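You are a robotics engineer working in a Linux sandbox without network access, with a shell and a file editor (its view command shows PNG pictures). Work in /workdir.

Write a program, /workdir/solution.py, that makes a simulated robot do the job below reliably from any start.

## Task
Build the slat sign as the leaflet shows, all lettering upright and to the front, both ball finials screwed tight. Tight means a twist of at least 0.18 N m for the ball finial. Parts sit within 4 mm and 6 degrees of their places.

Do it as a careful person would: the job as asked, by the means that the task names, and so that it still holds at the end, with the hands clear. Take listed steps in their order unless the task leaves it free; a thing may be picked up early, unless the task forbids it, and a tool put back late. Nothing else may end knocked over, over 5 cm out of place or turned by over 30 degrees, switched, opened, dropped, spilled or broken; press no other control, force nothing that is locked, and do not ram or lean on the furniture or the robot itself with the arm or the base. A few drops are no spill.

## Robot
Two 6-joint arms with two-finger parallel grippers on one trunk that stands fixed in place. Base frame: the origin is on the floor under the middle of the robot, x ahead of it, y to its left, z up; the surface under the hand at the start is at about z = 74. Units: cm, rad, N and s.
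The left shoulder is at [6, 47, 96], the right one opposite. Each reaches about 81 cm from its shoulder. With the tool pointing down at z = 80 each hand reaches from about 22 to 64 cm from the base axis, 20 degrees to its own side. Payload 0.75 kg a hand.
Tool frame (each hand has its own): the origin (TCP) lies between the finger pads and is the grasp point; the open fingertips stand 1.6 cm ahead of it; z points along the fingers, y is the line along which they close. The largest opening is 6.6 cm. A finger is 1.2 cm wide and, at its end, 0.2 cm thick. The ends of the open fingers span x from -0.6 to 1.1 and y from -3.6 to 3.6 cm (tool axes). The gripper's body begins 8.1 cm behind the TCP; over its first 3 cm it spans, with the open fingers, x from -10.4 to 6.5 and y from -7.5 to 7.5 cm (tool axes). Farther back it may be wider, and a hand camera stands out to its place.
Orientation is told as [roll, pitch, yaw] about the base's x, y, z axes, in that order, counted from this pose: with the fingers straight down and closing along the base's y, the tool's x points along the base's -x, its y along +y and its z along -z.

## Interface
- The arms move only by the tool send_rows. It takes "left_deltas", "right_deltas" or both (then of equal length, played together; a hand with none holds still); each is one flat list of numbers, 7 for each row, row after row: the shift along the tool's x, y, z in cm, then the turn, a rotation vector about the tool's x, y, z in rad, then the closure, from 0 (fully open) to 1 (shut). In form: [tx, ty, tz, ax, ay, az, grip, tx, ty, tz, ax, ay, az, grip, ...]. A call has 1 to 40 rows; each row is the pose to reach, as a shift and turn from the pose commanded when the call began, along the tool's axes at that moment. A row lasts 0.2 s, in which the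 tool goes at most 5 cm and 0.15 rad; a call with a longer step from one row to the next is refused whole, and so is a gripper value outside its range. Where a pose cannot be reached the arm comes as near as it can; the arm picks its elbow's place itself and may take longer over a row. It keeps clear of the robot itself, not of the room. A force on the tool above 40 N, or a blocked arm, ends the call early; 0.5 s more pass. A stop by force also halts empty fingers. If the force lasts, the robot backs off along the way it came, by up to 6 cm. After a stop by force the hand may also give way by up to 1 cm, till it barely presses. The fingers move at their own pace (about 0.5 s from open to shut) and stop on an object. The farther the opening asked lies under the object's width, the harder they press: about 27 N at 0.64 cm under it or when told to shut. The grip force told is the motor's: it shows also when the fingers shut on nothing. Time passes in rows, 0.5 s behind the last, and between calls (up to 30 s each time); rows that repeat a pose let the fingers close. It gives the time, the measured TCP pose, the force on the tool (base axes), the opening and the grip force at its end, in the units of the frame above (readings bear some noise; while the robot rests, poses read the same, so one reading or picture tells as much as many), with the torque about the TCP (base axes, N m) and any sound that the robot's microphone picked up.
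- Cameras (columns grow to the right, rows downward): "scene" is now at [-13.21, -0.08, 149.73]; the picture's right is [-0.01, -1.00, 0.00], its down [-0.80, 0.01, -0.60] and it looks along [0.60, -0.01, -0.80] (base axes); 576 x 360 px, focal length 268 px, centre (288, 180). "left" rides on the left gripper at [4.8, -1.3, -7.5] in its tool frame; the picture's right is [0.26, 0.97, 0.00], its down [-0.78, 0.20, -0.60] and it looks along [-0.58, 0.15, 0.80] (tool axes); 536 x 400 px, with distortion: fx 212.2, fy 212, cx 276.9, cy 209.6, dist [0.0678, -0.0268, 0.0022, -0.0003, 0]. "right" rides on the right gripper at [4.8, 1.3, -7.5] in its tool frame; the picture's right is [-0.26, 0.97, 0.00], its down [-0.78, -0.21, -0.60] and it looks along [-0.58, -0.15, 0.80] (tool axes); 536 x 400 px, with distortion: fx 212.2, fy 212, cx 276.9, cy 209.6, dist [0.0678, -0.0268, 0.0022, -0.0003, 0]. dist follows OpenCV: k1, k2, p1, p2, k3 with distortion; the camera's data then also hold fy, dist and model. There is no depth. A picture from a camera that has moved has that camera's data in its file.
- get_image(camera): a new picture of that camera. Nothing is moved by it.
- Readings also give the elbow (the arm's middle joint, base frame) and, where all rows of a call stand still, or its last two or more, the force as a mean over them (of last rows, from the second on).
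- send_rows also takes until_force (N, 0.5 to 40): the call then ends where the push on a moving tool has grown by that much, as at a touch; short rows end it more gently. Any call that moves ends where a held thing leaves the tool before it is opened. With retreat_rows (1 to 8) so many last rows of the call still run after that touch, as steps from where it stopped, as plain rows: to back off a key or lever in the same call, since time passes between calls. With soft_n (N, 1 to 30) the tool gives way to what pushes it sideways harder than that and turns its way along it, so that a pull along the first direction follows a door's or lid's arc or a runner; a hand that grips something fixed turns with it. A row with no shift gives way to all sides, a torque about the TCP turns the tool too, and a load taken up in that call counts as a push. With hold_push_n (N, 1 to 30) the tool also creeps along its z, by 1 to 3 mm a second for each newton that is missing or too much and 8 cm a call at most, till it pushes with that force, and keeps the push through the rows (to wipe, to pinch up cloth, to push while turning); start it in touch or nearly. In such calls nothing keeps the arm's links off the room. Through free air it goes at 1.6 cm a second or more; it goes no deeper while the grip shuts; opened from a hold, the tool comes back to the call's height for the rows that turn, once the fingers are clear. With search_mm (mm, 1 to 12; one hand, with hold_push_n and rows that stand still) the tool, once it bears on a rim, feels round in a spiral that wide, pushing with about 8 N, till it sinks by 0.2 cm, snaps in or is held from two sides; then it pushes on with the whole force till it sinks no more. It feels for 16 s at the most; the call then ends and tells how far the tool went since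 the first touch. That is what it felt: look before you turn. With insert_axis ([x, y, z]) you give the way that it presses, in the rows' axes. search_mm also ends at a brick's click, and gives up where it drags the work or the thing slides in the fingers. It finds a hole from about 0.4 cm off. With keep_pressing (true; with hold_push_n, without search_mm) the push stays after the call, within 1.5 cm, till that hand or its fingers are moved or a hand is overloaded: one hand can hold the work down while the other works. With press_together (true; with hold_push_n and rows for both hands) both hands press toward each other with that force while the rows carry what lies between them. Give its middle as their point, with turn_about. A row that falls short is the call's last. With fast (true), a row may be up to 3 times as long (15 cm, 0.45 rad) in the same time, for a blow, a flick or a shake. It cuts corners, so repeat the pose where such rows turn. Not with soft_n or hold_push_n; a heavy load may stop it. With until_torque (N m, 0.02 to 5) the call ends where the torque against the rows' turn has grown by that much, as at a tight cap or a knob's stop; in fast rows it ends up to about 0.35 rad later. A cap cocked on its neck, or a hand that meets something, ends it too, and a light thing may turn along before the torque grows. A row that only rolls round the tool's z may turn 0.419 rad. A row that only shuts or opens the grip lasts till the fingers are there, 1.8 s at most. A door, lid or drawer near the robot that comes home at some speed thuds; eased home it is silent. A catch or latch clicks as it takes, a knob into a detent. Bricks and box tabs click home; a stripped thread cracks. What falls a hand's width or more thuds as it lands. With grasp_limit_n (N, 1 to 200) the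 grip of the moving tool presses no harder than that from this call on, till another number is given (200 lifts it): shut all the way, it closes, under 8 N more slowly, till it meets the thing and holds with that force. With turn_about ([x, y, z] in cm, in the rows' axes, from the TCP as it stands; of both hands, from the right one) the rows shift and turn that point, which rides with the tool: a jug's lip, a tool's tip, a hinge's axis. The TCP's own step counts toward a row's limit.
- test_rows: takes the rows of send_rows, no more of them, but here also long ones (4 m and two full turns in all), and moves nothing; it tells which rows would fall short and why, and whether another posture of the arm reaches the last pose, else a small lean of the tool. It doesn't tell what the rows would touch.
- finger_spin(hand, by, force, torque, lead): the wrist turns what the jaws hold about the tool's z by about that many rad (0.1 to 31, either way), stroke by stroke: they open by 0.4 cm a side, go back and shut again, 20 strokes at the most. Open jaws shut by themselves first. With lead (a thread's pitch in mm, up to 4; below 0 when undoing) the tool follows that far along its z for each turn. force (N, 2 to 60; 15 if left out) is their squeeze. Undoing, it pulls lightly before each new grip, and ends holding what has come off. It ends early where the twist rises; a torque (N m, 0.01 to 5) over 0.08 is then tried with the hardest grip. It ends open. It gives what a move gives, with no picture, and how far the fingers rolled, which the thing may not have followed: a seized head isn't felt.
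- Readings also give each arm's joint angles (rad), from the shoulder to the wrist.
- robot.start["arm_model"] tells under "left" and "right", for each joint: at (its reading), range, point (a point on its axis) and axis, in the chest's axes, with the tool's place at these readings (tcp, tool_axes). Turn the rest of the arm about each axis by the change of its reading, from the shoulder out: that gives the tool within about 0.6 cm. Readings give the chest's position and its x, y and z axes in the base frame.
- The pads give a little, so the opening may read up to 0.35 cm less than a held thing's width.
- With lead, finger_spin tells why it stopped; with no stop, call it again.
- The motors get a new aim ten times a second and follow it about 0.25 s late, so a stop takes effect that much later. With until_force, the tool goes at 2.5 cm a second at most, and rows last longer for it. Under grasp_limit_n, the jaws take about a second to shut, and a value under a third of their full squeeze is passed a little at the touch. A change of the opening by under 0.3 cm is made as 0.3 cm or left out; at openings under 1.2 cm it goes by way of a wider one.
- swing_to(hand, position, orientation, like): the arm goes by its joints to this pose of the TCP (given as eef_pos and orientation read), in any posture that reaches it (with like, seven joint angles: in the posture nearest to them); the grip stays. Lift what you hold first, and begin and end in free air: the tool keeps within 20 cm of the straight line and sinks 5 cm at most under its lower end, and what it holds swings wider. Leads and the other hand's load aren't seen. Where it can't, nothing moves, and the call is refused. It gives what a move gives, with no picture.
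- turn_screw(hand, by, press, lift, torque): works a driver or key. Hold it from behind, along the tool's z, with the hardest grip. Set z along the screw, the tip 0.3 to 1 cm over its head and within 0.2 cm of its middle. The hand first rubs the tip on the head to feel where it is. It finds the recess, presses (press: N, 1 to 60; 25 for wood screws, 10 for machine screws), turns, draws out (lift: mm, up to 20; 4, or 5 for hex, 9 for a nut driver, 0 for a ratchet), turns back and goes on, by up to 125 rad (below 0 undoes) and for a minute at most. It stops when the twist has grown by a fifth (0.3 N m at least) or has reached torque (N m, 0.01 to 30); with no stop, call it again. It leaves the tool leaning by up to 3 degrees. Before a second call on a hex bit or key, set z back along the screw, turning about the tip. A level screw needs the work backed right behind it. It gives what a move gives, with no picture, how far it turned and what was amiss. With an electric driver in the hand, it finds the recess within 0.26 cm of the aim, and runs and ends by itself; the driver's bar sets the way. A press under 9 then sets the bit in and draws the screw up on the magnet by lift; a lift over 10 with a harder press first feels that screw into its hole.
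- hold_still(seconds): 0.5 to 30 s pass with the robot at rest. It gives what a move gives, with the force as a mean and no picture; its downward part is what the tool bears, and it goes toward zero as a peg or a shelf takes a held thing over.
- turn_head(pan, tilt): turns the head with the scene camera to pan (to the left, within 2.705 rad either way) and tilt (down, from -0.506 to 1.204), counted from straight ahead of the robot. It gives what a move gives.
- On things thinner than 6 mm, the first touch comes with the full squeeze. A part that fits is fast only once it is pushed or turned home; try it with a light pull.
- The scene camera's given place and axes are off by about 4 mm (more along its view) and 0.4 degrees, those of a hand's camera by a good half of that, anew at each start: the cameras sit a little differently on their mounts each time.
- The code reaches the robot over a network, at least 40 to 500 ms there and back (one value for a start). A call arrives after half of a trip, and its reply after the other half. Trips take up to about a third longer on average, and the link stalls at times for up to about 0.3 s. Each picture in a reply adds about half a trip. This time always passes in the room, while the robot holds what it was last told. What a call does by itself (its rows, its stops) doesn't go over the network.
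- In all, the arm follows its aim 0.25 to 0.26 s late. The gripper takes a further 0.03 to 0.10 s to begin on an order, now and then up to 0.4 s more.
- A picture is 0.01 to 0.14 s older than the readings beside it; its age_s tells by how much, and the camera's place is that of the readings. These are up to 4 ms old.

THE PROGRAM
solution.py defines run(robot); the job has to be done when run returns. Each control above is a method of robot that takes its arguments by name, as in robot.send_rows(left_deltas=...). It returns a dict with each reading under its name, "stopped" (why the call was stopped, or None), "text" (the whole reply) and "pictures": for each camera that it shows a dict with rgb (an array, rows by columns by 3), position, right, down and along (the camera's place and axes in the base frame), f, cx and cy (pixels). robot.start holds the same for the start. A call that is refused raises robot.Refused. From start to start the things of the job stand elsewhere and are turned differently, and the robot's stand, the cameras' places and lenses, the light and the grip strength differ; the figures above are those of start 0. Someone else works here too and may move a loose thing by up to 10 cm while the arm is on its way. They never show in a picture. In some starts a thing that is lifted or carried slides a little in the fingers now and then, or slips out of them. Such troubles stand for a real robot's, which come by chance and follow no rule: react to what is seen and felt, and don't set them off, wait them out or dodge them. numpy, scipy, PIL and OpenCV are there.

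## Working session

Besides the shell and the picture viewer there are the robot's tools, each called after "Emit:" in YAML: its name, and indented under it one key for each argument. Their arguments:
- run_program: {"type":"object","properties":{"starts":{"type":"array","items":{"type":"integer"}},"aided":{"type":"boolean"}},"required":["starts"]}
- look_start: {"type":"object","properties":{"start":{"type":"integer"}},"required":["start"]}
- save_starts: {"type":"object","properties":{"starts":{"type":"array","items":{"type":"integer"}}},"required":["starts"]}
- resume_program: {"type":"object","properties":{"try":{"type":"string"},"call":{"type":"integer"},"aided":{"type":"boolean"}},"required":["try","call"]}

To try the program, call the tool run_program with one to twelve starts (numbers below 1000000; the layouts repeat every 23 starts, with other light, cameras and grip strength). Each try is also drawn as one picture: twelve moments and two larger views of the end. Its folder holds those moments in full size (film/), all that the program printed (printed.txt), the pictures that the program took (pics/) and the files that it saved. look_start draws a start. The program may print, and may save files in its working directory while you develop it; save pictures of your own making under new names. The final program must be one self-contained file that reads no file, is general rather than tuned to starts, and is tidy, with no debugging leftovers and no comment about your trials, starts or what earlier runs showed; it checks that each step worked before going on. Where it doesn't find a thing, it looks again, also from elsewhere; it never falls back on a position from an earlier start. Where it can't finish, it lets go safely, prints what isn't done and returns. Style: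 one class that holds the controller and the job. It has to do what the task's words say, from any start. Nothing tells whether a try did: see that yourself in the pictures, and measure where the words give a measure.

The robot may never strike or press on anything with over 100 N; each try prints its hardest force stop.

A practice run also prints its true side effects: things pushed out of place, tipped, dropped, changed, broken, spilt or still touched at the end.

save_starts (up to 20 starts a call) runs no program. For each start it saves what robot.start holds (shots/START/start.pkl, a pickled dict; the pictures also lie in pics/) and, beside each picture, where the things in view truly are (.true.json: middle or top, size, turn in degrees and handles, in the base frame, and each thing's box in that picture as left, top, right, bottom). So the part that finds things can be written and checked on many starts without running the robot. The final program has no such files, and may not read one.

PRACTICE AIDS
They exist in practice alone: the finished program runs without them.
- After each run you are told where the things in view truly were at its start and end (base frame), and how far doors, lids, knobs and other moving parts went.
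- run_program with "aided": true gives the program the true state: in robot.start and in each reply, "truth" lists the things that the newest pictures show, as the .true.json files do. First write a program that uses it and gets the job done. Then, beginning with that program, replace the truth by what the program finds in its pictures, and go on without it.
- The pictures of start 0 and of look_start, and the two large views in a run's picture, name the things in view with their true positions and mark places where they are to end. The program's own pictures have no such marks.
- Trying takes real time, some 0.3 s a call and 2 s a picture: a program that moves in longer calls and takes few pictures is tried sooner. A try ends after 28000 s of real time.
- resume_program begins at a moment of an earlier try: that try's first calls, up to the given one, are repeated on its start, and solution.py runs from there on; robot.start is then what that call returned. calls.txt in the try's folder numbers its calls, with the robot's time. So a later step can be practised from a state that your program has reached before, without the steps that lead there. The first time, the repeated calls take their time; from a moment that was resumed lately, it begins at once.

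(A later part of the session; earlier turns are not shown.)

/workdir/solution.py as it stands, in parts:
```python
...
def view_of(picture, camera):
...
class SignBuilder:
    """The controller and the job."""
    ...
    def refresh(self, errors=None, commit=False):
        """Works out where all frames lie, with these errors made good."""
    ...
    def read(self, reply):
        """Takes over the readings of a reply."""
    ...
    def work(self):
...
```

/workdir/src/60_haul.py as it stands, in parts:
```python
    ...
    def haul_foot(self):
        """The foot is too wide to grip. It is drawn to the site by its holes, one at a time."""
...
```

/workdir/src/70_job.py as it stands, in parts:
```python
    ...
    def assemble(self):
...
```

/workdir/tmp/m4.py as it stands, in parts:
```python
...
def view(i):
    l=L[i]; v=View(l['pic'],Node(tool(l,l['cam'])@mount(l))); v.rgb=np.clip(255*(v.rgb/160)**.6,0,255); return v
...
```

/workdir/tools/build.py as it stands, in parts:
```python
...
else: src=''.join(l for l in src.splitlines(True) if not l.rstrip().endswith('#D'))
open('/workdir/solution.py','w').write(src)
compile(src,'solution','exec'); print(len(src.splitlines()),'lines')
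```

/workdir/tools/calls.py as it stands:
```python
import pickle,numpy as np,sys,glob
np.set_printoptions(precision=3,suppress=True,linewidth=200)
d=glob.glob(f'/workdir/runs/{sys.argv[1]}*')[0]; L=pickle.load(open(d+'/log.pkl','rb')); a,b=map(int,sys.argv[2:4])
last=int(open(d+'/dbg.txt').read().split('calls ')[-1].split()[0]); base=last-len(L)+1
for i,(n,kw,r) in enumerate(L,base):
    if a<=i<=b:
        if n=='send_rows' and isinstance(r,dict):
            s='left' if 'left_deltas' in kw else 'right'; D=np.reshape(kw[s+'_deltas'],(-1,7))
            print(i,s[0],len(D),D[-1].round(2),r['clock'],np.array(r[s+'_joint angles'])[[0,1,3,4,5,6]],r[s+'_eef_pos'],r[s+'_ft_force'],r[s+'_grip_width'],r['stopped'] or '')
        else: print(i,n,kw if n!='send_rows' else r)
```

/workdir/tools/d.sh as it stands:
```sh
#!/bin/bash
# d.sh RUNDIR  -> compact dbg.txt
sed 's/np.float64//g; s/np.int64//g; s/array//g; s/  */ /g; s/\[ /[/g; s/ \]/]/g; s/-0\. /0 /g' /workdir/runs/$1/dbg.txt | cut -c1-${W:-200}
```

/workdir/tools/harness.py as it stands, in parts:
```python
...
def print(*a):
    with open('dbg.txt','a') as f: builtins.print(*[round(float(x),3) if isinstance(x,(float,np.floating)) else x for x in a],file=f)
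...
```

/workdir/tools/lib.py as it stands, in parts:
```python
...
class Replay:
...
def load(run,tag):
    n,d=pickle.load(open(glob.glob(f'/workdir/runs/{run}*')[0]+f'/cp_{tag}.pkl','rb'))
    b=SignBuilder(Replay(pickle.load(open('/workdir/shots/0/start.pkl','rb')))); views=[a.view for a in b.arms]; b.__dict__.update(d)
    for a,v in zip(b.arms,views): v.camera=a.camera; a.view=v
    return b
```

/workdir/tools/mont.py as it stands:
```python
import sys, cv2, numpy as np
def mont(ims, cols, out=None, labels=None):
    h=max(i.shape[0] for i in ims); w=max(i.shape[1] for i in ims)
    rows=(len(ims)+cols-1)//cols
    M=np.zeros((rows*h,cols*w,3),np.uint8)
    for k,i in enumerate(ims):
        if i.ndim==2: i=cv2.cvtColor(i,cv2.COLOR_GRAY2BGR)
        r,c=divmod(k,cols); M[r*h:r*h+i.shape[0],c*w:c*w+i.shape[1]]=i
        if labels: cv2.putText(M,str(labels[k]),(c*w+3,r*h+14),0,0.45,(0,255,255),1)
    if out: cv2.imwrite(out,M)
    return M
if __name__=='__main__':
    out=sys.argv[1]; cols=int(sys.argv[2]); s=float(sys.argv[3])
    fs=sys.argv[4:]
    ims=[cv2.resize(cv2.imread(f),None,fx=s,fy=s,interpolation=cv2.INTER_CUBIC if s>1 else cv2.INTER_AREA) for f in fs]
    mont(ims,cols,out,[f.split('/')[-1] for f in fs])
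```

View /workdir/tmp/m.png

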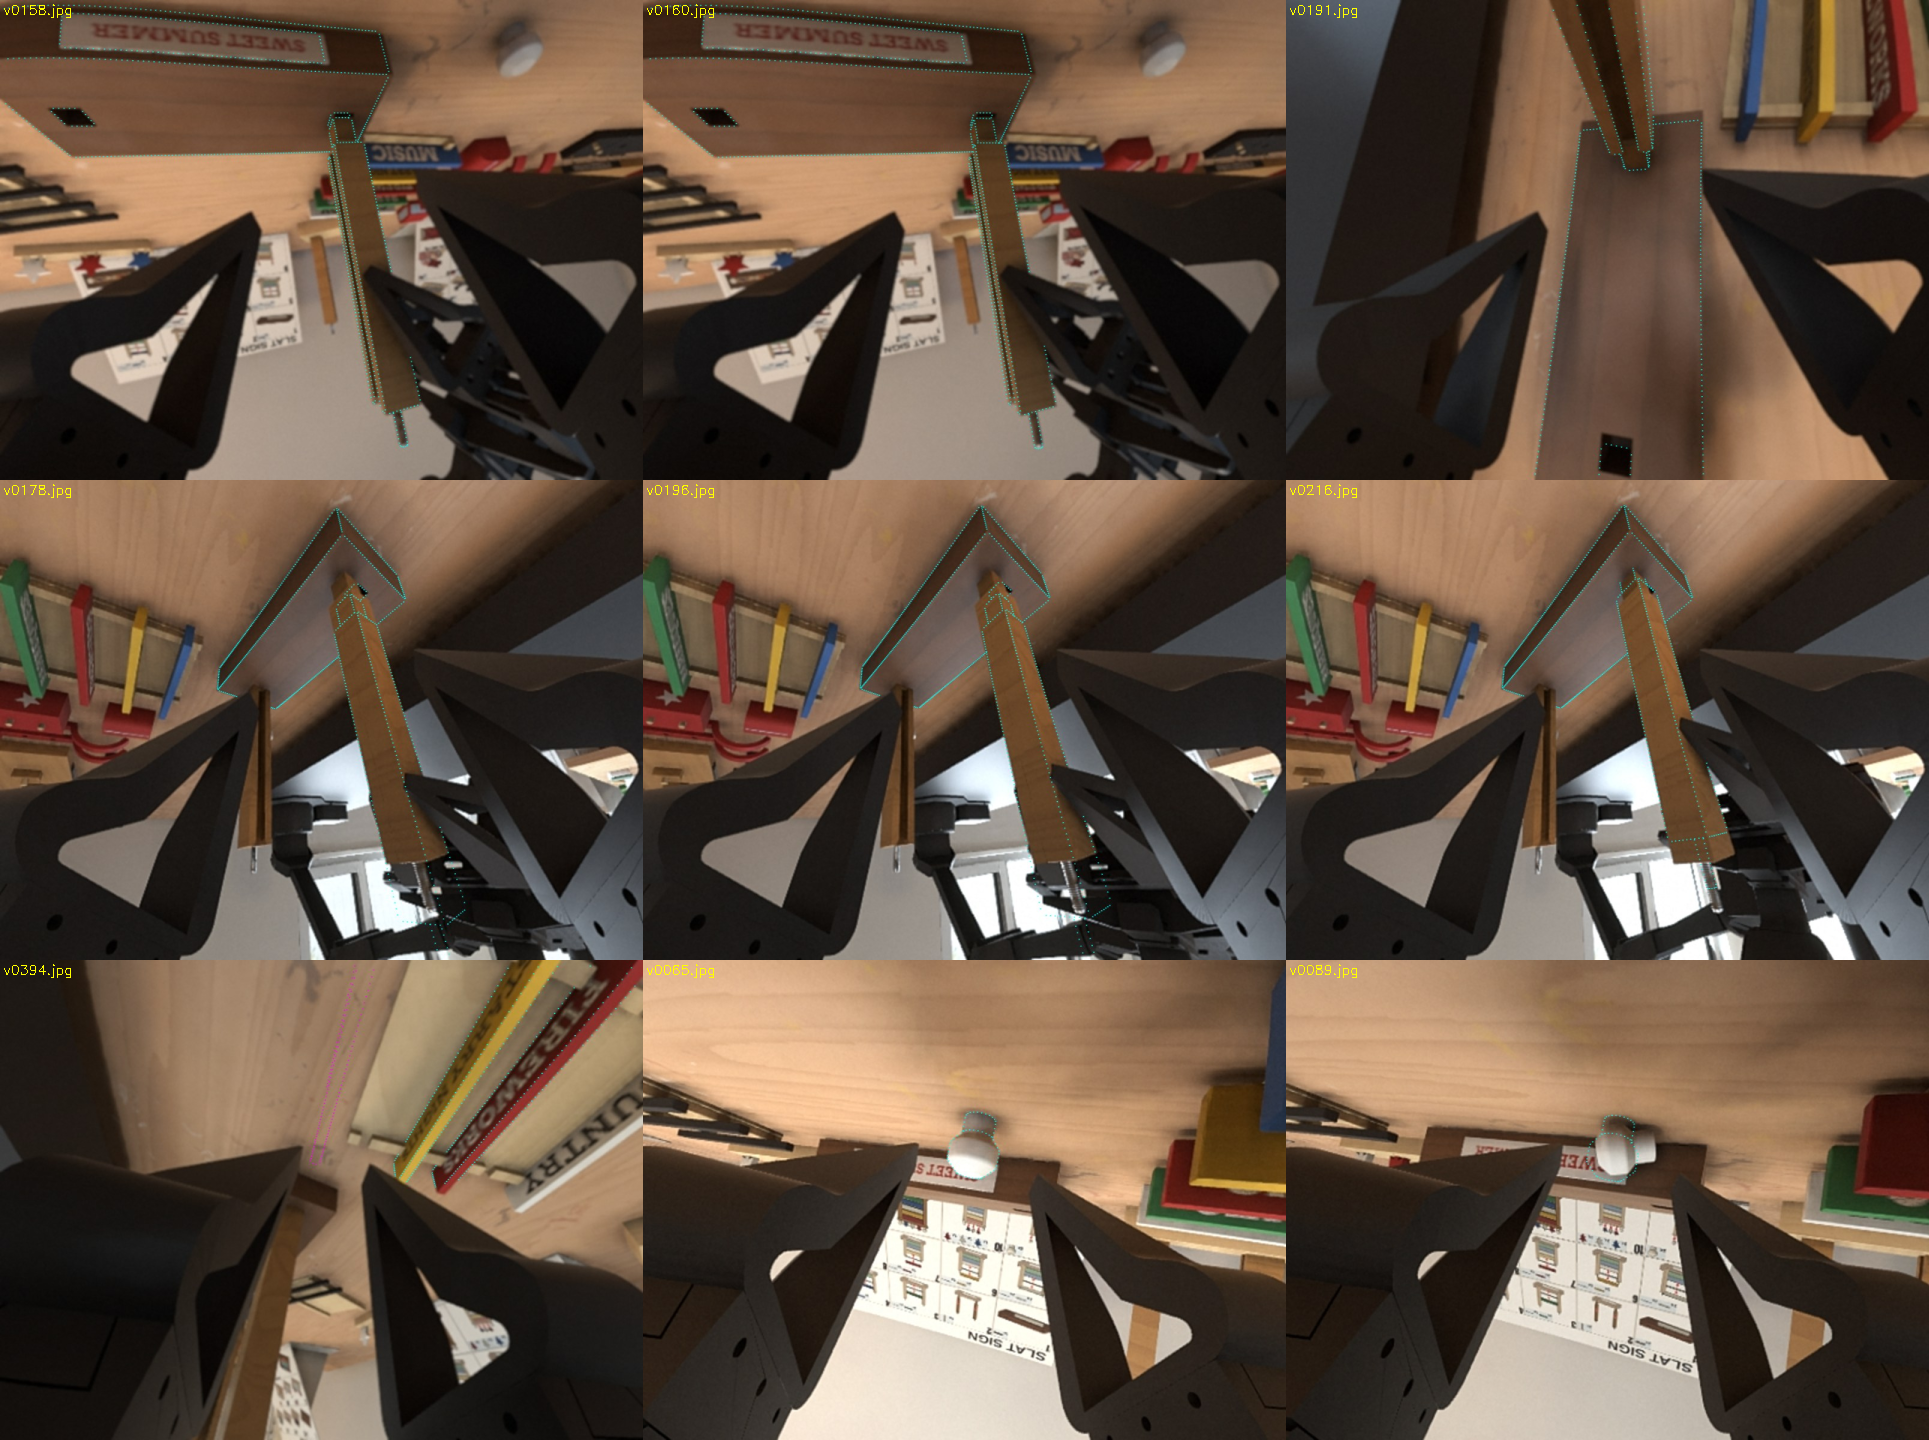

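```bash
cd /workdir && cat tmp/rep.py; cat tools/lib.py; tools/d.sh 040_start7 | awk '/checkpoint clear/{p=1} p' | head -50; tools/d.sh 040_start2 | head -70
```

```text
exec(open('/workdir/tools/lib.py').read())
def replay(run,show=None,verbose=True):
    L=pickle.load(open(run+'/log.pkl','rb')); s0=pickle.load(open('/workdir/shots/%d/start.pkl'%int(run.split('start')[1]),'rb'))
    R=Replay(s0); b=SignBuilder(R); 
    for a in b.arms: print('fingers',len(b.observe(a.view,a.fingers)), twist(inv(a.lens)@a.mount.rest)*[1,1,1,57,57,57], b.doubt(a.mount,a.hand)*[1,1,1,57,57,57])
    b.read(L[0]['last']); R.pic=L[0]['pic']; v=b.picture()
    for th in [b.spacer_rack,b.slat_rack,b.foot,b.post_rack,b.star_rack,b.leaflet,b.rail,*b.finials]:
        if not b.find(v,th): print('   NOT FOUND',th.name)
    b.read_label(v); V=[]
    for i,l in enumerate(L[1:],1):
        b.read(l['last']); R.pic=l['pic']; arm=b.left if l['cam']=='left' else b.right; v=b.picture(arm); t0=time.time()
        nodes=[p for p in b.parts if p.known]; c0=arm.camera.world
        fit=b.best_fit(v,nodes); got=b.observe(v,nodes)
        if verbose and fit: print(i,l['cam'][0],l['tag'],f'{time.time()-t0:.1f}s merit {fit.merit:.2f} surprise {fit.surprise:.0f}',len(got),twist(inv(c0)@arm.camera.world)*[1,1,1,57,57,57],' '.join(f'{n.name[:2]}{w:.0f}/{s*100:.0f}' for n,w,s in zip(nodes,fit.shown,fit.shares) if w>5))
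        v.pose=arm.camera.world; v.fixed=SimpleNamespace(world=v.pose); v.ov=overlay(b,v,nodes+arm.fingers,2); v.camera=v.fixed; V.append(v)
    return b,V,L
if __name__=='__main__':
    b,V,L=replay(sys.argv[1])
    for a in b.arms: print(a.offsets/DEG,a.base.rest[:3,3], b.doubt(a.hand,b.foot)*[1,1,1,57,57,57])
    ims=[wire(b,V[i-1],[b.post_rack,b.star_rack,b.slat_rack,b.spacer_rack],V[i-1].ov,2)[::-1,::-1].copy() for i in eval(sys.argv[2])]
    mont(ims,2,'tmp/a.png')
import sys,pickle,json,glob,time,os; sys.path.insert(0,'/workdir/tools')
from mont import mont
exec(compile(''.join(open(f).read() for f in sorted(glob.glob('/workdir/src/*.py'))),'solution','exec'))
np.set_printoptions(precision=2,suppress=True,linewidth=200)
def survey(s):
    return pickle.load(open(glob.glob(f'/workdir/runs/00[89]_start{s}')[0]+'/log.pkl','rb'))
def truthpose(t): return upright(t['centre'][0],t['centre'][1],t['foot_top_z'][0],t['yaw']*DEG)
class Replay:
    def __init__(s,start): s.start=start; s.pic=None
    def get_image(s,camera): return {'pictures':{camera:s.pic}}
def overlay(b,v,nodes,s=2,crop=None,flip=False,col=(255,255,0)):
    im=cv2.resize(v.rgb[:,:,::-1].astype(np.uint8),None,fx=s,fy=s,interpolation=cv2.INTER_CUBIC)
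    nodes=[n for n in nodes if len(n.shape.edges) and all(l.known for l in lineage(n))]
    m=marks_of(v,nodes,b.blockers())
    if len(m.owner):
        for p in trace(v,m)[0]: cv2.circle(im,tuple((((p+.5)*s-.5)*16).astype(int)),6,col,-1,cv2.LINE_AA,4)
    if crop is not None:
        x0,y0,x1,y1=[int(c*s) for c in crop]; im=im[max(y0,0):y1,max(x0,0):x1]
    return im[::-1,::-1].copy() if flip else im
def wire(b,v,nodes,im,s=1,col=(0,255,0)):
    for n in nodes:
        P=n.shape.points
        for k in range(0,len(P)-7,8):
            B=apply(n.world,P[k:k+8])
            for i,j in [(0,1),(0,2),(0,4),(1,3),(1,5),(2,3),(2,6),(3,7),(4,5),(4,6),(5,7),(6,7)]:
                px,ok=project(v,np.linspace(B[i],B[j],30))
                for a,c,o in zip(px,px[1:],ok&np.roll(ok,-1)):
                    if o: cv2.line(im,tuple((((a+.5)*s-.5)*16).astype(int)),tuple((((c+.5)*s-.5)*16).astype(int)),col,1,cv2.LINE_AA,4)
    return im
def from_survey(s):
    L=survey(s); st=dict(L[0]['last']); s0=pickle.load(open('/workdir/shots/0/start.pkl','rb'))
    R=Replay(s0); b=SignBuilder(R); b.read(L[0]['last']); R.pic=L[0]['pic']
    return b,b.picture(),L[0]['reply']['truth']

def topview(b,title='',sc=3.0,extra=()):
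    im=np.full((int(72*sc),int(104*sc),3),255,np.uint8)
    P=lambda p:np.c_[(50-p[:,1])*sc,(84-p[:,0])*sc].astype(np.int32)
    for sd in(1,-1): cv2.circle(im,tuple(P(np.array([[6,47*sd]]))[0]),int(55*sc),(220,220,220))
    cv2.line(im,*map(tuple,P(np.array([[18.5,60],[18.5,-60]]))),(0,0,0))
    for n in b.things(but=[b.table,b.platform,b.surroundings,*b.left.body,*b.right.body]):
        col={'foot':(0,60,140),'cross rail':(0,160,220),'finial':(255,0,255)}.get(n.name,(120,120,120))
        cv2.polylines(im,[cv2.convexHull(P(apply(n.world,n.shape.points)))],True,col,1,cv2.LINE_AA)
    cv2.line(im,*map(tuple,P(apply(b.foot.world,[[-7,-4.3,0],[7,-4.3,0]]))),(0,0,255),2)
    for T in extra: cv2.polylines(im,[cv2.convexHull(P(apply(T,b.foot.shape.points)))],True,(0,180,0),1,cv2.LINE_AA); cv2.line(im,*map(tuple,P(apply(T,[[-7,-4.3,0],[7,-4.3,0]]))),(0,100,0),1)
    cv2.putText(im,str(title),(2,12),0,.45,(0,0,0)); return im
def layout(k):
    K=pickle.load(open('/workdir/tmp/layouts.pkl','rb'))[k]
    b=SignBuilder(Replay(pickle.load(open('/workdir/shots/0/start.pkl','rb'))))
    for name,T in K.items():
        n=b.finials[int(name[1])] if name in('f0','f1') else getattr(b,name,None)
        if n is not None and T is not None and np.ndim(T)==2 and T[2,3]>1: b.lay(n,T,.5)
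    for a in b.arms: a.q=b.posture(a,pose((24,52*a.side,107),DOWN))
    b.surroundings.shape=surroundings_shape(b.slat_rack.world[1,3]+11); b.refresh(); return b,K["s"]
def tile(ims,c):
    ims=ims+[np.full_like(ims[0],255)]*(-len(ims)%c); return np.vstack([np.hstack(ims[i:i+c]) for i in range(0,len(ims),c)])
def xyt(T): return np.r_[T[:3,3],yaw_of(T)/DEG]
def load(run,tag):
    n,d=pickle.load(open(glob.glob(f'/workdir/runs/{run}*')[0]+f'/cp_{tag}.pkl','rb'))
    b=SignBuilder(Replay(pickle.load(open('/workdir/shots/0/start.pkl','rb')))); views=[a.view for a in b.arms]; b.__dict__.update(d)
    for a,v in zip(b.arms,views): v.camera=a.camera; a.view=v
    return b
== checkpoint clear call 77 cpu 15
# 83 near foot 11 (2, ([0.82]), ([123]))
# 85 near foot 4.5 (0, ([0.8]), ([141]))
haul -1 right [-5.6 -1.5 0.] [-4.46 -2.83 0.] 12.28 [53.43 -13.34 74. -25.28]
 [53.86 -13.08 74. -24.36] [-9.16 -0.33 3.32] [13.4, 3.5, 6.4]
haul -1 right [-6. 0. 0.] [-4.73 -1.42 0.] 16.088 [49.57 -13.32 74. -16.24]
 [49.95 -13.12 74. -16.13] [-9.17 -0.32 3.34] [14.0, 2.3, 5.8]
haul -1 right [-6. 0. 0.] [-5.22 -1.23 0.] 18.424 [44.95 -13.38 74. -9.7]
 [45.31 -13.25 74. -10.01] [-9.17 -0.32 3.32] [14.0, 2.0, 6.5]
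haul -1 right [-5.2 3. -0.] [-4.12 2.34 0.] 20.0 [41.06 -11.5 74. -13.92]
 [41.12 -11.71 74. -13.15] [-9.19 0.34 3.39] [9.8, -3.1, 2.2]
haul -1 right [-5.2 3. 0.] [-2.98 2.35 0.] 20.0 [37.97 -9.98 74. -17.23]
 [38.04 -10.01 74. -15.23] [-9.18 0.35 3.41] [13.4, -5.8, 6.8]
haul -1 right [0 6. -0.] [1.05 6.91 0.] 17.264 [37.9 -5.71 74. -33.81]
 [37.99 -6.17 74. -34.1] [-9.2 0.3 3.35] [-1.2, -13.4, 5.5]
haul -1 right [-1.3 2.25 0.] [-0.16 2.24 0.] 19.0 [37.39 -4.53 74. -38.84]
 [37.49 -4.92 74. -38.42] [-9.21 0.32 3.38] [-0.3, -16.5, 11.8]
# 109 near foot 11 (1, ([0.87]), ([88]))
# 111 near foot 4.5 (0, ([0.88]), ([99]))
# 126 near foot 11 (0, ([0.86]), ([86]))
# 128 near foot 4.5 (0, ([0.88]), ([97]))
# 140 near foot 11 (0, ([0.85]), ([86]))
# 142 near foot 4.5 (0, ([0.87]), ([97]))
# 154 near foot 11 (0, ([0.87]), ([86]))
# 156 near foot 4.5 (0, ([0.87]), ([97]))
# 169 near foot 11 (0, ([0.86]), ([86]))
# 171 near foot 4.5 (0, ([0.87]), ([98]))
# 182 near foot 11 (0, ([0.87]), ([87]))
# 184 near foot 4.5 (0, ([0.88]), ([96]))
# 196 near foot 11 (0, ([0.88]), ([86]))
# 198 near foot 4.5 (0, ([0.87]), ([97]))
# 210 near foot 11 (0, ([0.86]), ([86]))
# 212 near foot 4.5 (0, ([0.87]), ([98]))
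# 225 near foot 11 (0, ([0.86]), ([86]))
# 227 near foot 4.5 (0, ([0.88]), ([96]))
# 238 near foot 11 (0, ([0.86]), ([86]))
# 240 near foot 4.5 (0, ([0.88]), ([98]))
# 256 near foot 11 (0, ([0.87]), ([88]))
# 258 near foot 4.5 (0, ([0.89]), ([97]))
# 272 near foot 11 (0, ([0.87]), ([87]))
# 274 near foot 4.5 (0, ([0.89]), ([99]))
# 287 near foot 11 (0, ([0.88]), ([86]))
# 289 near foot 4.5 (0, ([0.87]), ([96]))
# 300 near foot 11 (0, ([0.86]), ([86]))
# 302 near foot 4.5 (1, ([0.88]), ([98]))
# 316 near foot 11 (0, ([0.88]), ([87]))
# 318 near foot 4.5 (0, ([0.87]), ([99]))
# 331 near foot 11 (0, ([0.87]), ([87]))
# 333 near foot 4.5 (0, ([0.89]), ([98]))
# 345 near foot 11 (0, ([0.86]), ([86]))
== checkpoint survey call 18 cpu 9
# 22 near cross rail 11 (0, ([0.74]), ([88]))
# 24 near cross rail 4.5 (2, ([0.68]), ([109]))
take cross rail right short [0.01 0.03 0.03] width 2.33 26.1
# 31 held 2.33 [0.16 0.01 1.47 0. 0.01 0.] (1, ([0.76]), ([121]))
set cross rail [36. -44. 74. 180.] [35.84 -43.95 74. 179.76]
# 40 near finial 11 (0, ([0.72]), ([25]))
# 42 near finial 4.5 (0, ([0.79]), ([30]))
take finial right short [0.03 0.03 0.05] width 2.54 26.0
# 52 held 2.54 [0.02 0 1.4 0 0. 0.] (5, ([0.58]), ([36]))
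set finial [26. -22. 74. -120.] [26.03 -22.03 74. -119.69]
# 63 near finial 11 (1, ([0.75]), ([33]))
# 65 near finial 4.5 (2, ([0.61]), ([38]))
take finial left short [-0.1 -0.09 -0.05] width 2.61 26.3
# 72 held 2.61 [0.19 -0.01 1.49 0 0.01 0.] (1, ([0.77]), ([50]))
set finial [28. 22. 74. 150.] [27.96 22.03 74. 150.67]
== checkpoint clear call 79 cpu 15
# 84 near foot 11 (2, ([0.93]), ([158]))
# 86 near foot 4.5 (0, ([0.92]), ([173]))
haul 1 right [-6. 0 0.] [-4.91 -1.18 0.] 13.264 [53.12 -5.55 74. -161.36]
 [53.44 -5.76 74. -160.31] [9.19 -0.36 3.49] [15.8, 6.4, 4.8]
haul 1 right [-6. 0 -0.] [-5.16 -1.11 0.] 15.78 [48.36 -7.12 74. -161.98]
 [48.68 -7.3 74. -160.79] [9.2 -0.35 3.48] [15.4, 6.0, 6.7]
haul 1 right [-6. 0 -0.] [-5.43 -1.06 0.] 17.496 [43.34 -8.63 74. -162.67]
 [43.69 -8.8 74. -161.37] [9.2 -0.35 3.49] [11.4, 0.8, 7.2]
# 106 near foot 11 (2, ([0.97]), ([105]))
# 108 near foot 4.5 (0, ([0.96]), ([101]))
haul -1 right [-2.8 0.75 0.] [-3.47 0.61 0.] 15.658 [40.42 -9.07 74. -156.26]
 [40.35 -8.95 74. -157.66] [-8.89 0.06 3.12] [9.5, 4.8, 6.9]
haul -1 right [-3. 5.2 -0.] [-0.61 3.24 0.] 20.0 [40.36 -6.94 74. -148.82]
 [40.36 -7.38 74. -148.99] [-9.15 -0.27 3.28] [2.5, -12.5, 12.9]
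haul -1 right [-4.1 4.1 0.] [-3.38 3.57 0.] 20.0 [38.29 -5.49 74. -135.23]
 [38.37 -5.4 74. -133.76] [-8.67 -0.3 3.52] [5.4, -3.8, 3.0]
haul -1 right [-3.9 2.25 -0.] [-2.96 1.55 0.] 20.0 [36.51 -4.76 74. -124.54]
 [36.56 -4.73 74. -123.56] [-8.71 -0.3 3.45] [7.1, -0.1, 5.6]
haul -1 right [-5.6 1.5 -0.] [-5.12 0.88 0.] 20.0 [33.39 -4.82 74. -109.49]
 [33.45 -4.77 74. -109.8] [-8.67 -0.29 3.4] [8.6, 2.2, 4.4]
haul -1 right [-5.2 3. -0.] [-5.03 2.86 0.] 20.0 [30.74 -2.41 74. -94.53]
 [31.13 -2.51 74. -94.89] [-8.82 -0.28 3.38] [3.3, -7.7, 6.1]
haul -1 right [-1.5 2.6 -0.] [-0.5 2.45 0.] 20.0 [30.91 -0.08 74. -93.03]
 [30.98 -0.49 74. -93.82] [-9.18 -0.02 3.06] [2.0, -12.6, 8.1]
== checkpoint haul call 132 cpu 26
foot [30.98 -0.49 74. -93.82]
plan post left 176 [0.7 0. 10. 0. 2.44 0.] 0.0 2.899
# 137 near post 11 (11, ([0.81, 0.63]), ([93, 23]))
# 139 near post 4.5 (3, ([0.87, 0.76]), ([98, 14]))
take post left short [-0.02 -0.03 0.06] width 2.35 25.6
# 147 held 2.35 [0.26 0 1.59 0.01 -0.02 -0.] (0, ([0.94]), ([74]))
# 149 seen 2 [[-0.31, -0.01, 3.87]] [1.81 0.56 2.23] (1, ([0.95, 0.96]), ([72, 56]))
vantage [0.72 1.1] [(1), (20.0), (55.0), (0.0), (23)]
# 153 seen 2 [[-0.55, -0.24, 3.83]] [0.55 0.38 0.73] (4, ([0.77, 0.58]), ([393, 454]))
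# 158 seen 2 [[-0.03, -0.02, 2.9]] [0.46 0.44 0.61] (2, ([0.71, 0.59]), ([385, 445]))
 path [-0.19 0.82 -1.31] [-0.9, 0.3, 13.2]
# 160 seen 2 [[0.06, 0.1, 2.88]] [0.6 1.21 0.75] (5, ([0.71, 0.59]), ([387, 445]))
in 0 [-0.38]
# 162 seen 1 [[-0.67, -0.47, 3.87]] [0.83 1.32 0.89] (2, ([0.37, 0.62]), ([395, 449]))
# 171 seen 2 [[0.09, -0.05, 2.87]] [0.51 0.93 0.69] (10, ([0.61, 0.6]), ([391, 443]))
# 175 seen 2 [[0.05, -0.0, 2.91]] [0.44 0.82 0.63] (3, ([0.66, 0.61]), ([390, 444]))
 path [-0.2 0.87 -1.37] [-1.1, -0.3, 13.4]
# 177 seen 2 [[0.18, 0.15, 2.89]] [0.57 1.29 0.75] (4, ([0.71, 0.6]), ([390, 445]))
in 1 [-0.39]
vantage [0.64 0.82] [(0), (100.0), (40.0), (180.0), (18)]
# 180 seen 2 [[-0.38, 0.05, 4.03]] [0.51 0.34 0.65] (11, ([0.8 , 0.67]), ([104, 167]))
# 189 seen 2 [[-0.02, 0.03, 2.86]] [0.53 0.3 0.73] (1, ([0.84, 0.66]), ([120, 159]))
 path [-0.19 0.98 -1.3] [0.6, 0.5, 13.1]
# 191 seen 2 [[0.33, 0.22, 2.9]] [0.84 0.36 1.21] (3, ([0.79, 0.71]), ([115, 149]))
in 2 [-0.4]
# 193 seen 2 [[-0.28, -0.11, 3.89]] [0.64 0.32 1.12] (2, ([0.84, 0.68]), ([106, 166]))
# 199 seen 2 [[0.05, -0.01, 2.87]] [0.64 0.31 1.06] (1, ([0.86, 0.66]), ([122, 159]))
 path [-0.22 0.88 -1.38] [-1.5, 0.6, 12.6]
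```

```bash
cd /workdir && ls runs/040_start7/v01[0-3]*.jpg runs/040_start2/v01[2-5]*.jpg | tr '\n' ' '; python tools/calls.py 040_start7 111 124 | cut -c1-200
```

```text
runs/040_start2/v0120.jpg runs/040_start2/v0122.jpg runs/040_start2/v0124.jpg runs/040_start2/v0126.jpg runs/040_start2/v0128.jpg runs/040_start2/v0130.jpg runs/040_start2/v0137.jpg runs/040_start2/v0139.jpg runs/040_start2/v0147.jpg runs/040_start2/v0149.jpg runs/040_start2/v0153.jpg runs/040_start2/v0158.jpg runs/040_start7/v0100.jpg runs/040_start7/v0102.jpg runs/040_start7/v0104.jpg runs/040_start7/v0109.jpg runs/040_start7/v0111.jpg runs/040_start7/v0121.jpg runs/040_start7/v0126.jpg runs/040_start7/v0128.jpg runs/040_start7/v0135.jpg 111 get_image {'camera': 'right'}
112 r 2 [0. 0. 0. 0. 0. 0. 1.] 273.4 [ 0.754  0.747  1.196  0.038  1.164 -0.932] [44.5, -9.97, 83.1] [0.7, 1.4, 2.3] 0.0 
113 r 11 [-0.2  -0.25  2.51  0.    0.    0.    1.  ] 276.3 [ 0.752  0.798  1.203  0.038  1.119 -0.932] [44.46, -10.03, 80.23] [-5.5, -4.1, 1.0] 0.0 
114 r 6 [ 0.04 -0.01  0.09  0.    0.    0.    1.  ] 278.2 [ 0.752  0.81   1.196  0.038  1.117 -0.932] [44.57, -9.98, 79.79] [-0.8, -0.7, -0.5] 0.0 
115 r 5 [ 0.02 -0.02  0.01  0.    0.    0.    1.  ] 279.8 [ 0.752  0.81   1.197  0.038  1.117 -0.932] [44.49, -10.06, 79.7] [-1.4, -2.0, -0.4] 0.0 
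116 r 5 [-0.   -0.03 -0.01  0.    0.    0.    1.  ] 281.5 [ 0.752  0.81   1.197  0.038  1.117 -0.932] [44.51, -10.05, 79.71] [-1.3, -2.0, -0.6] 0.0 
117 r 5 [-0.   -0.03 -0.01  0.    0.    0.    1.  ] 283.2 [ 0.752  0.81   1.197  0.038  1.119 -0.932] [44.51, -10.07, 79.72] [-1.4, -1.5, -0.6] 0.0 
118 r 5 [ 0.   -0.01 -0.01  0.    0.    0.    1.  ] 284.8 [ 0.75   0.81   1.196  0.038  1.117 -0.932] [44.61, -10.04, 79.74] [-1.2, -1.0, -1.2] 0.0 
119 r 4 [0.37 0.41 2.02 0.   0.   0.   1.  ] 286.3 [ 0.75   0.808  1.216  0.038  1.082 -0.932] [44.64, -10.0, 79.36] [-1.2, 0.4, 13.8] 0.0 
120 r 5 [ 0.3   0.35  0.24 -0.02  0.01  0.    1.  ] 288.0 [ 0.75   0.806  1.218  0.038  1.08  -0.932] [44.63, -10.01, 79.36] [-3.2, -1.9, 10.9] 0.0 
121 get_image {'camera': 'right'}
122 r 5 [-0.57 -0.97 -1.92  0.04 -0.03 -0.    1.  ] 290.0 [ 0.75   0.808  1.215  0.038  1.08  -0.932] [44.73, -9.98, 79.41] [-0.2, -0.3, -0.1] 0.0 
123 r 8 [-0.32  0.06 -3.03  0.    0.    0.    1.  ] 292.3 [ 0.75   0.775  1.183  0.038  1.152 -0.932] [44.76, -9.89, 81.93] [6.6, 6.6, -2.1] 0.0 
124 r 2 [0. 0. 0. 0. 0. 0. 0.] 293.8 [ 0.75   0.775  1.19   0.033  1.145 -0.932] [44.79, -9.98, 81.79] [6.3, 5.2, -1.9] 6.6 
```

```bash
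cd /workdir && python tools/mont.py tmp/m.png 2 0.85 runs/040_start7/v0111.jpg runs/040_start7/v0121.jpg runs/040_start2/v0130.jpg runs/040_start2/v0153.jpg
```

```text
(no output)
```

View /workdir/tmp/m.png

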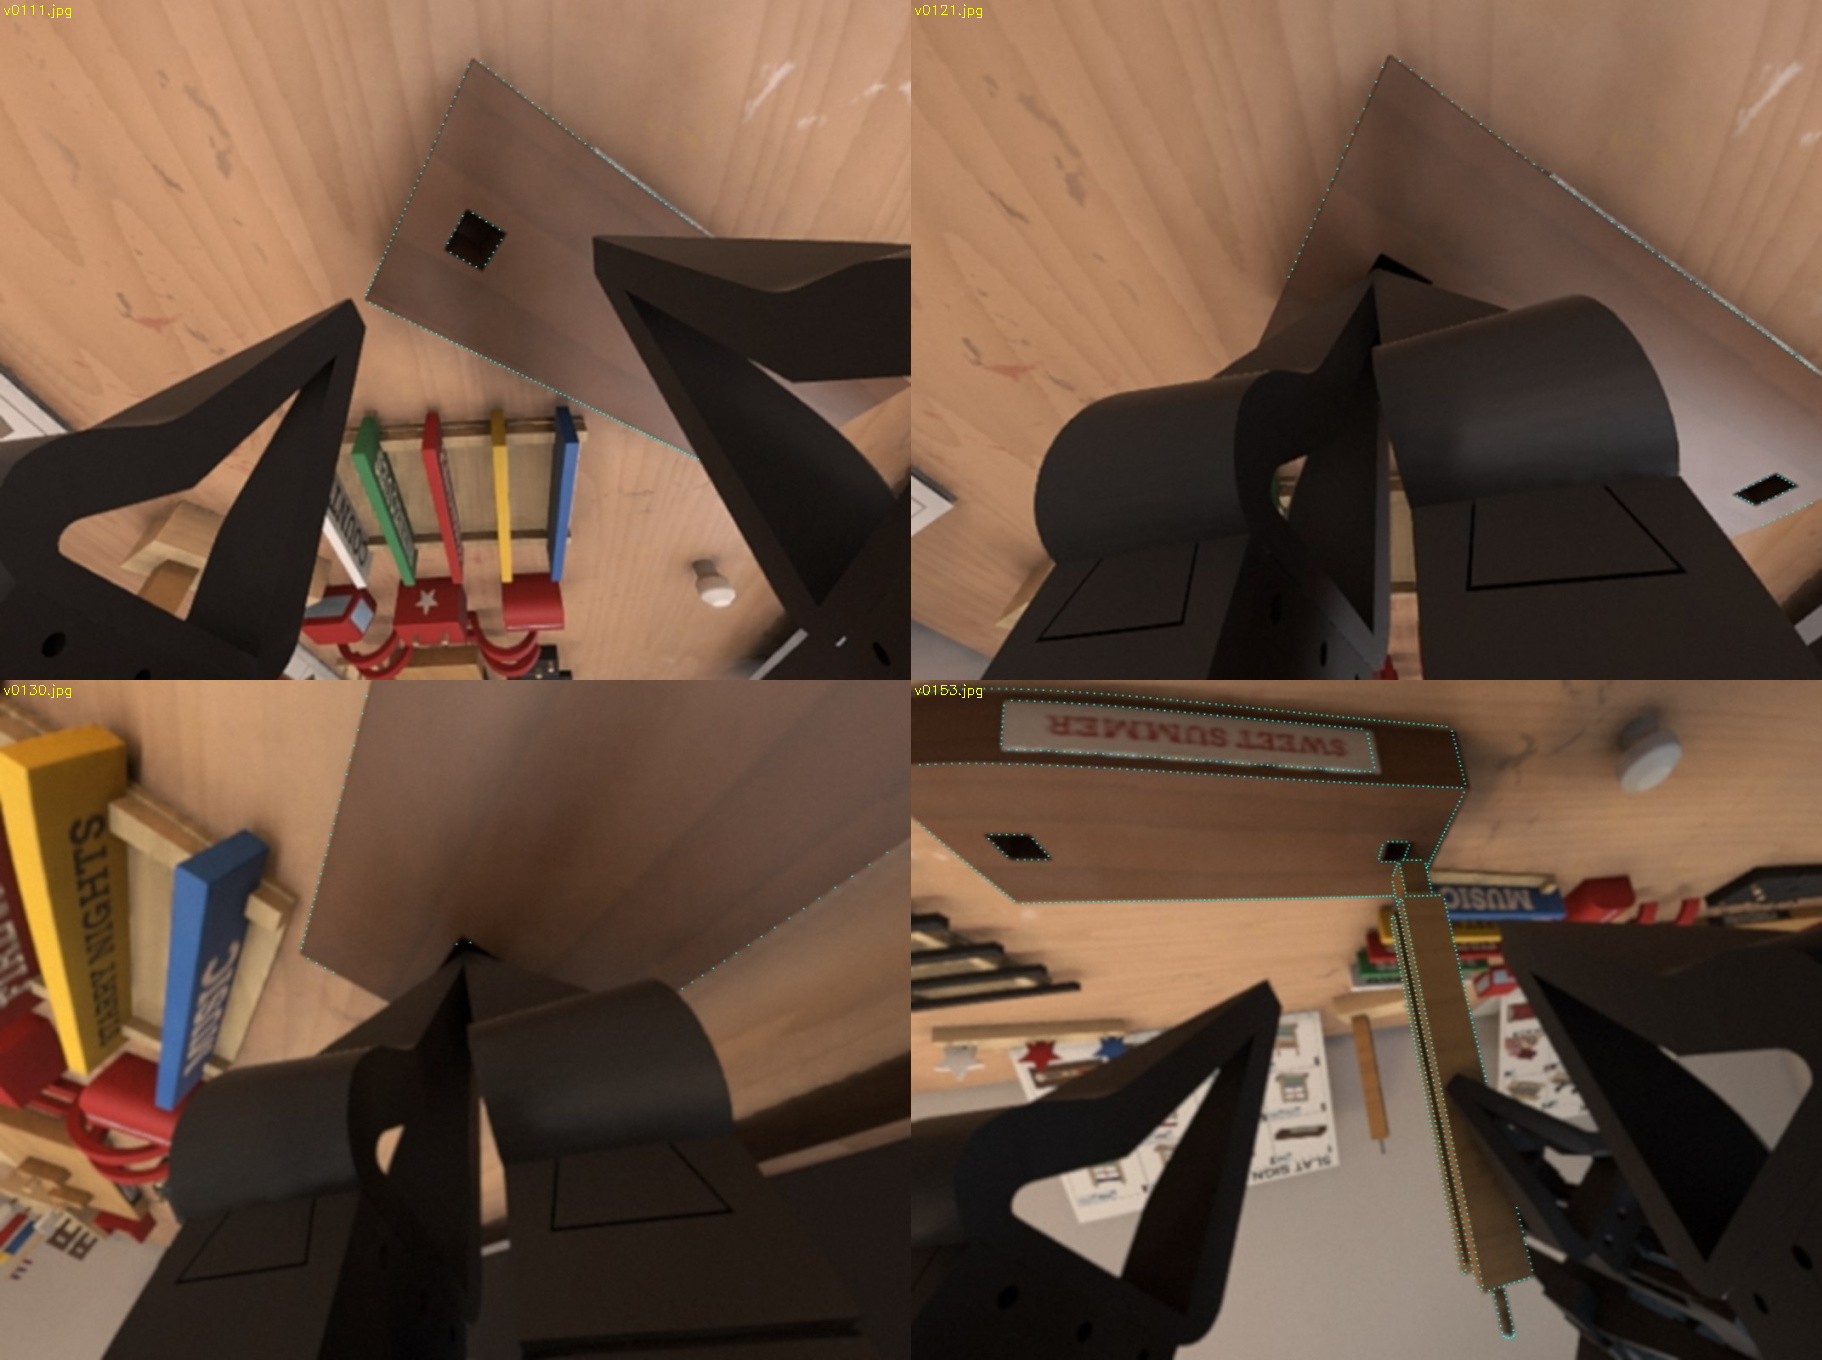

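```bash
cd /workdir && ls runs/040_start2 | grep -v '^v0' | tr '\n' ' '; du -sh runs/040_start2 runs/040_start6; grep -n "replay" tools/*.py tmp/*.py | head; python - <<'E'
import json,glob
for s in (0,2,7,8):
    t=json.load(open(glob.glob(f'/workdir/shots/{s}/pics/*scene.true.json')[0]))
    t=t if isinstance(t,list) else t.get('things',t)
    print(s,[(x['name'],x.get('size')) for x in t if x['name'] in('sign foot','green slat','cross rail')])
E
```

```text
calls.txt cp_clear.pkl cp_fail.pkl cp_haul.pkl cp_survey.pkl dbg.txt film film.png log.pkl pics printed.txt solution.py 62M	runs/040_start2
212M	runs/040_start6
tools/harness.py:57:    r=robot if getattr(robot,'replay',False) is True else Recorder(robot); t0=time.process_time()
tmp/rep.py:2:def replay(run,show=None,verbose=True):
tmp/rep.py:18:    b,V,L=replay(sys.argv[1])
0 [('sign foot', [23.0, 8.6, 3.6]), ('green slat', [16.8, 0.8, 2.9]), ('cross rail', [21.2, 2.4, 1.4])]
2 [('sign foot', [23.0, 8.6, 3.6]), ('green slat', [16.8, 0.8, 2.9]), ('cross rail', [21.2, 2.4, 1.4])]
7 [('sign foot', [23.0, 8.6, 3.6]), ('green slat', [16.8, 0.8, 2.9]), ('cross rail', [21.2, 2.4, 1.4])]
8 [('sign foot', [23.0, 8.6, 3.6]), ('green slat', [16.8, 0.8, 2.9]), ('cross rail', [21.2, 2.4, 1.4])]
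```

```bash
cd /workdir && mkdir -p snaps && cat > tools/replay.py <<'E'
"""replay.py RUN [LAST]: replays a whole-try run offline with its own code, and stores the state before each observe in snaps/RUN.pkl"""
import sys,pickle,os,numpy as np,cv2,zlib,tempfile
run=sys.argv[1]; last=int(sys.argv[2]) if len(sys.argv)>2 else 10**9
d='/workdir/runs/'+run; L=pickle.load(open(d+'/log.pkl','rb')); G={}
os.chdir(tempfile.mkdtemp()); exec(compile(open(d+'/solution.py').read(),'sol','exec'),G)
G['save']=lambda *a:None
class End(Exception): pass
class R:
    replay=True; start=L[0][2]; Refused=RuntimeError; k=0; truth={}
    def n(s): return s.k
    def __getattr__(s,name):
        def call(**kw):
            s.k+=1
            if s.k>=len(L) or s.k>last: raise End
            n,k,r=L[s.k]
            if n!=name: print('diverged',s.k,n,name); raise End
            r=dict(r)
            if r.get('pictures'): r['pictures']={c:{**p,'rgb':cv2.imdecode(p['rgb'],1)} for c,p in r['pictures'].items()}
            return r
        return call
r=R(); b=G['SignBuilder'](r); S=[]; inner=b.observe
ix=lambda n: None if n is None else [m is n for m in b.nodes].index(True)
def observe(view,nodes,search=True):
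    if search and r.k:
        S.append(dict(call=r.k,pic=L[r.k][2]['pictures'] if L[r.k][0]=='get_image' else None,cam=ix(view.camera),nodes=[ix(n) for n in nodes],
          state=[(n.name,n.rest.copy(),ix(n.parent),n.known,n.colour) for n in b.nodes],cov=zlib.compress(b.cov.tobytes(),1),
          arms=[(a.q.copy(),a.offsets.copy(),a.width,ix(a.held),a.lens) for a in b.arms],lists={k:[ix(n) for n in getattr(b,k)] for k in('slats','stars','finials','built')}))
    return inner(view,nodes,search)
b.observe=observe
try: b.work()
except (End,RuntimeError) as e: print('end',r.k,repr(e))
pickle.dump(S,open(f'/workdir/snaps/{run}.pkl','wb')); print(run,len(S))
E
cat >> tools/lib.py <<'E'
import zlib
_B=[None]
def snaps(run): return {s['call']:s for s in pickle.load(open(f'/workdir/snaps/{run}.pkl','rb')) if s['pic']}
def restore(s):
    if _B[0] is None: _B[0]=SignBuilder(Replay(pickle.load(open('/workdir/shots/0/start.pkl','rb'))))
    b=_B[0]; N=b.nodes; g=lambda i:None if i is None else N[i]
    for n,(name,rest,p,known,col) in zip(N,s['state']): n.name,n.rest,n.parent,n.known,n.colour=name,rest.copy(),g(p),known,col
    k=6*len(s['state']); b.cov=np.frombuffer(zlib.decompress(s['cov'])).reshape(k,k).copy()
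    for a,(q,o,w,h,lens) in zip(b.arms,s['arms']): a.q,a.offsets,a.width,a.held,a.lens=q.copy(),o.copy(),w,g(h),lens
    for k,v in s['lists'].items(): setattr(b,k,[N[i] for i in v])
    b.refresh(); p,=s['pic'].values()
    return b,view_of({**p,'rgb':cv2.imdecode(p['rgb'],1)},N[s['cam']]),[N[i] for i in s['nodes']]
E
(for s in 1 2 8 7; do python tools/replay.py 040_start$s; done > tmp/o0.txt 2>&1 &  for s in 6 11 5; do python tools/replay.py 040_start$s; done > tmp/o1.txt 2>&1; wait); cat tmp/o0.txt tmp/o1.txt; du -sh snaps
```

```text
end 379 RuntimeError('the green slat does not go in')
040_start1 93
diverged 42 get_image send_rows
end 42 End()
040_start2 11
end 375 RuntimeError('the spacer does not go in')
040_start8 87
diverged 50 get_image send_rows
end 50 End()
040_start7 12
diverged 36 get_image send_rows
end 36 End()
040_start6 9
end 97 RuntimeError('a part slipped out')
040_start11 20
end 421 RuntimeError('the white slat could not be taken')
040_start5 94
194M	snaps
```

```bash
cd /workdir && python - <<'E'
s=open('tools/replay.py').read()
s=s.replace("""            n,k,r=L[s.k]
""","""            while name=='get_image' and L[s.k][0]=='send_rows': b.read(L[s.k][2]); s.k+=1; s.skips+=1
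            if name=='send_rows' and L[s.k][0]=='get_image': s.k-=1; s.skips+=1; return b.reply
            n,k,r=L[s.k]
            if name=='get_image' and kw['camera']!=k['camera']: print('diverged cam',s.k); raise End
""").replace("k=0; truth","k=0; skips=0; truth").replace("print(run,len(S))","print(run,len(S),'skips',r.skips)")
open('tools/replay.py','w').write(s)
E
(for s in 2 7; do python tools/replay.py 040_start$s 260; done > tmp/o0.txt 2>&1 &  for s in 6; do python tools/replay.py 040_start$s; done > tmp/o1.txt 2>&1; wait); cat tmp/o0.txt tmp/o1.txt; du -sh snaps
```

```text
end 44 RuntimeError('a move is out of reach')
040_start2 12 skips 1
end 72 RuntimeError('a move is out of reach')
040_start7 17 skips 31
end 52 RuntimeError('a move is out of reach')
040_start6 13 skips 11
200M	snaps
```

```bash
cd /workdir && python - <<'E'
s=open('tools/replay.py').read()
s=s.replace("r=R(); b=G['SignBuilder'](r); S=[]","r=R(); tag=sys.argv[3] if len(sys.argv)>3 else None\nb=G['load'](r,run,tag) if tag else G['SignBuilder'](r)\nif tag: r.k=r.base; b.reply=L[r.k][2]\nS=[]")
s=s.replace("try: b.work()","try:\n    if not tag: b.work()\n    if tag=='clear': b.haul_foot()\n    b.assemble()")
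open('tools/replay.py','w').write(s)
E
(for s in 2 7; do python tools/replay.py 040_start$s 260 clear; done > tmp/o0.txt 2>&1 &  for s in 6; do python tools/replay.py 040_start$s 2000 haul; done > tmp/o1.txt 2>&1; wait); cat tmp/o0.txt tmp/o1.txt; du -sh snaps
```

```text
end 261 End()
040_start2 50 skips 0
end 261 End()
040_start7 42 skips 0
040_start6 183 skips 0
341M	snaps
```

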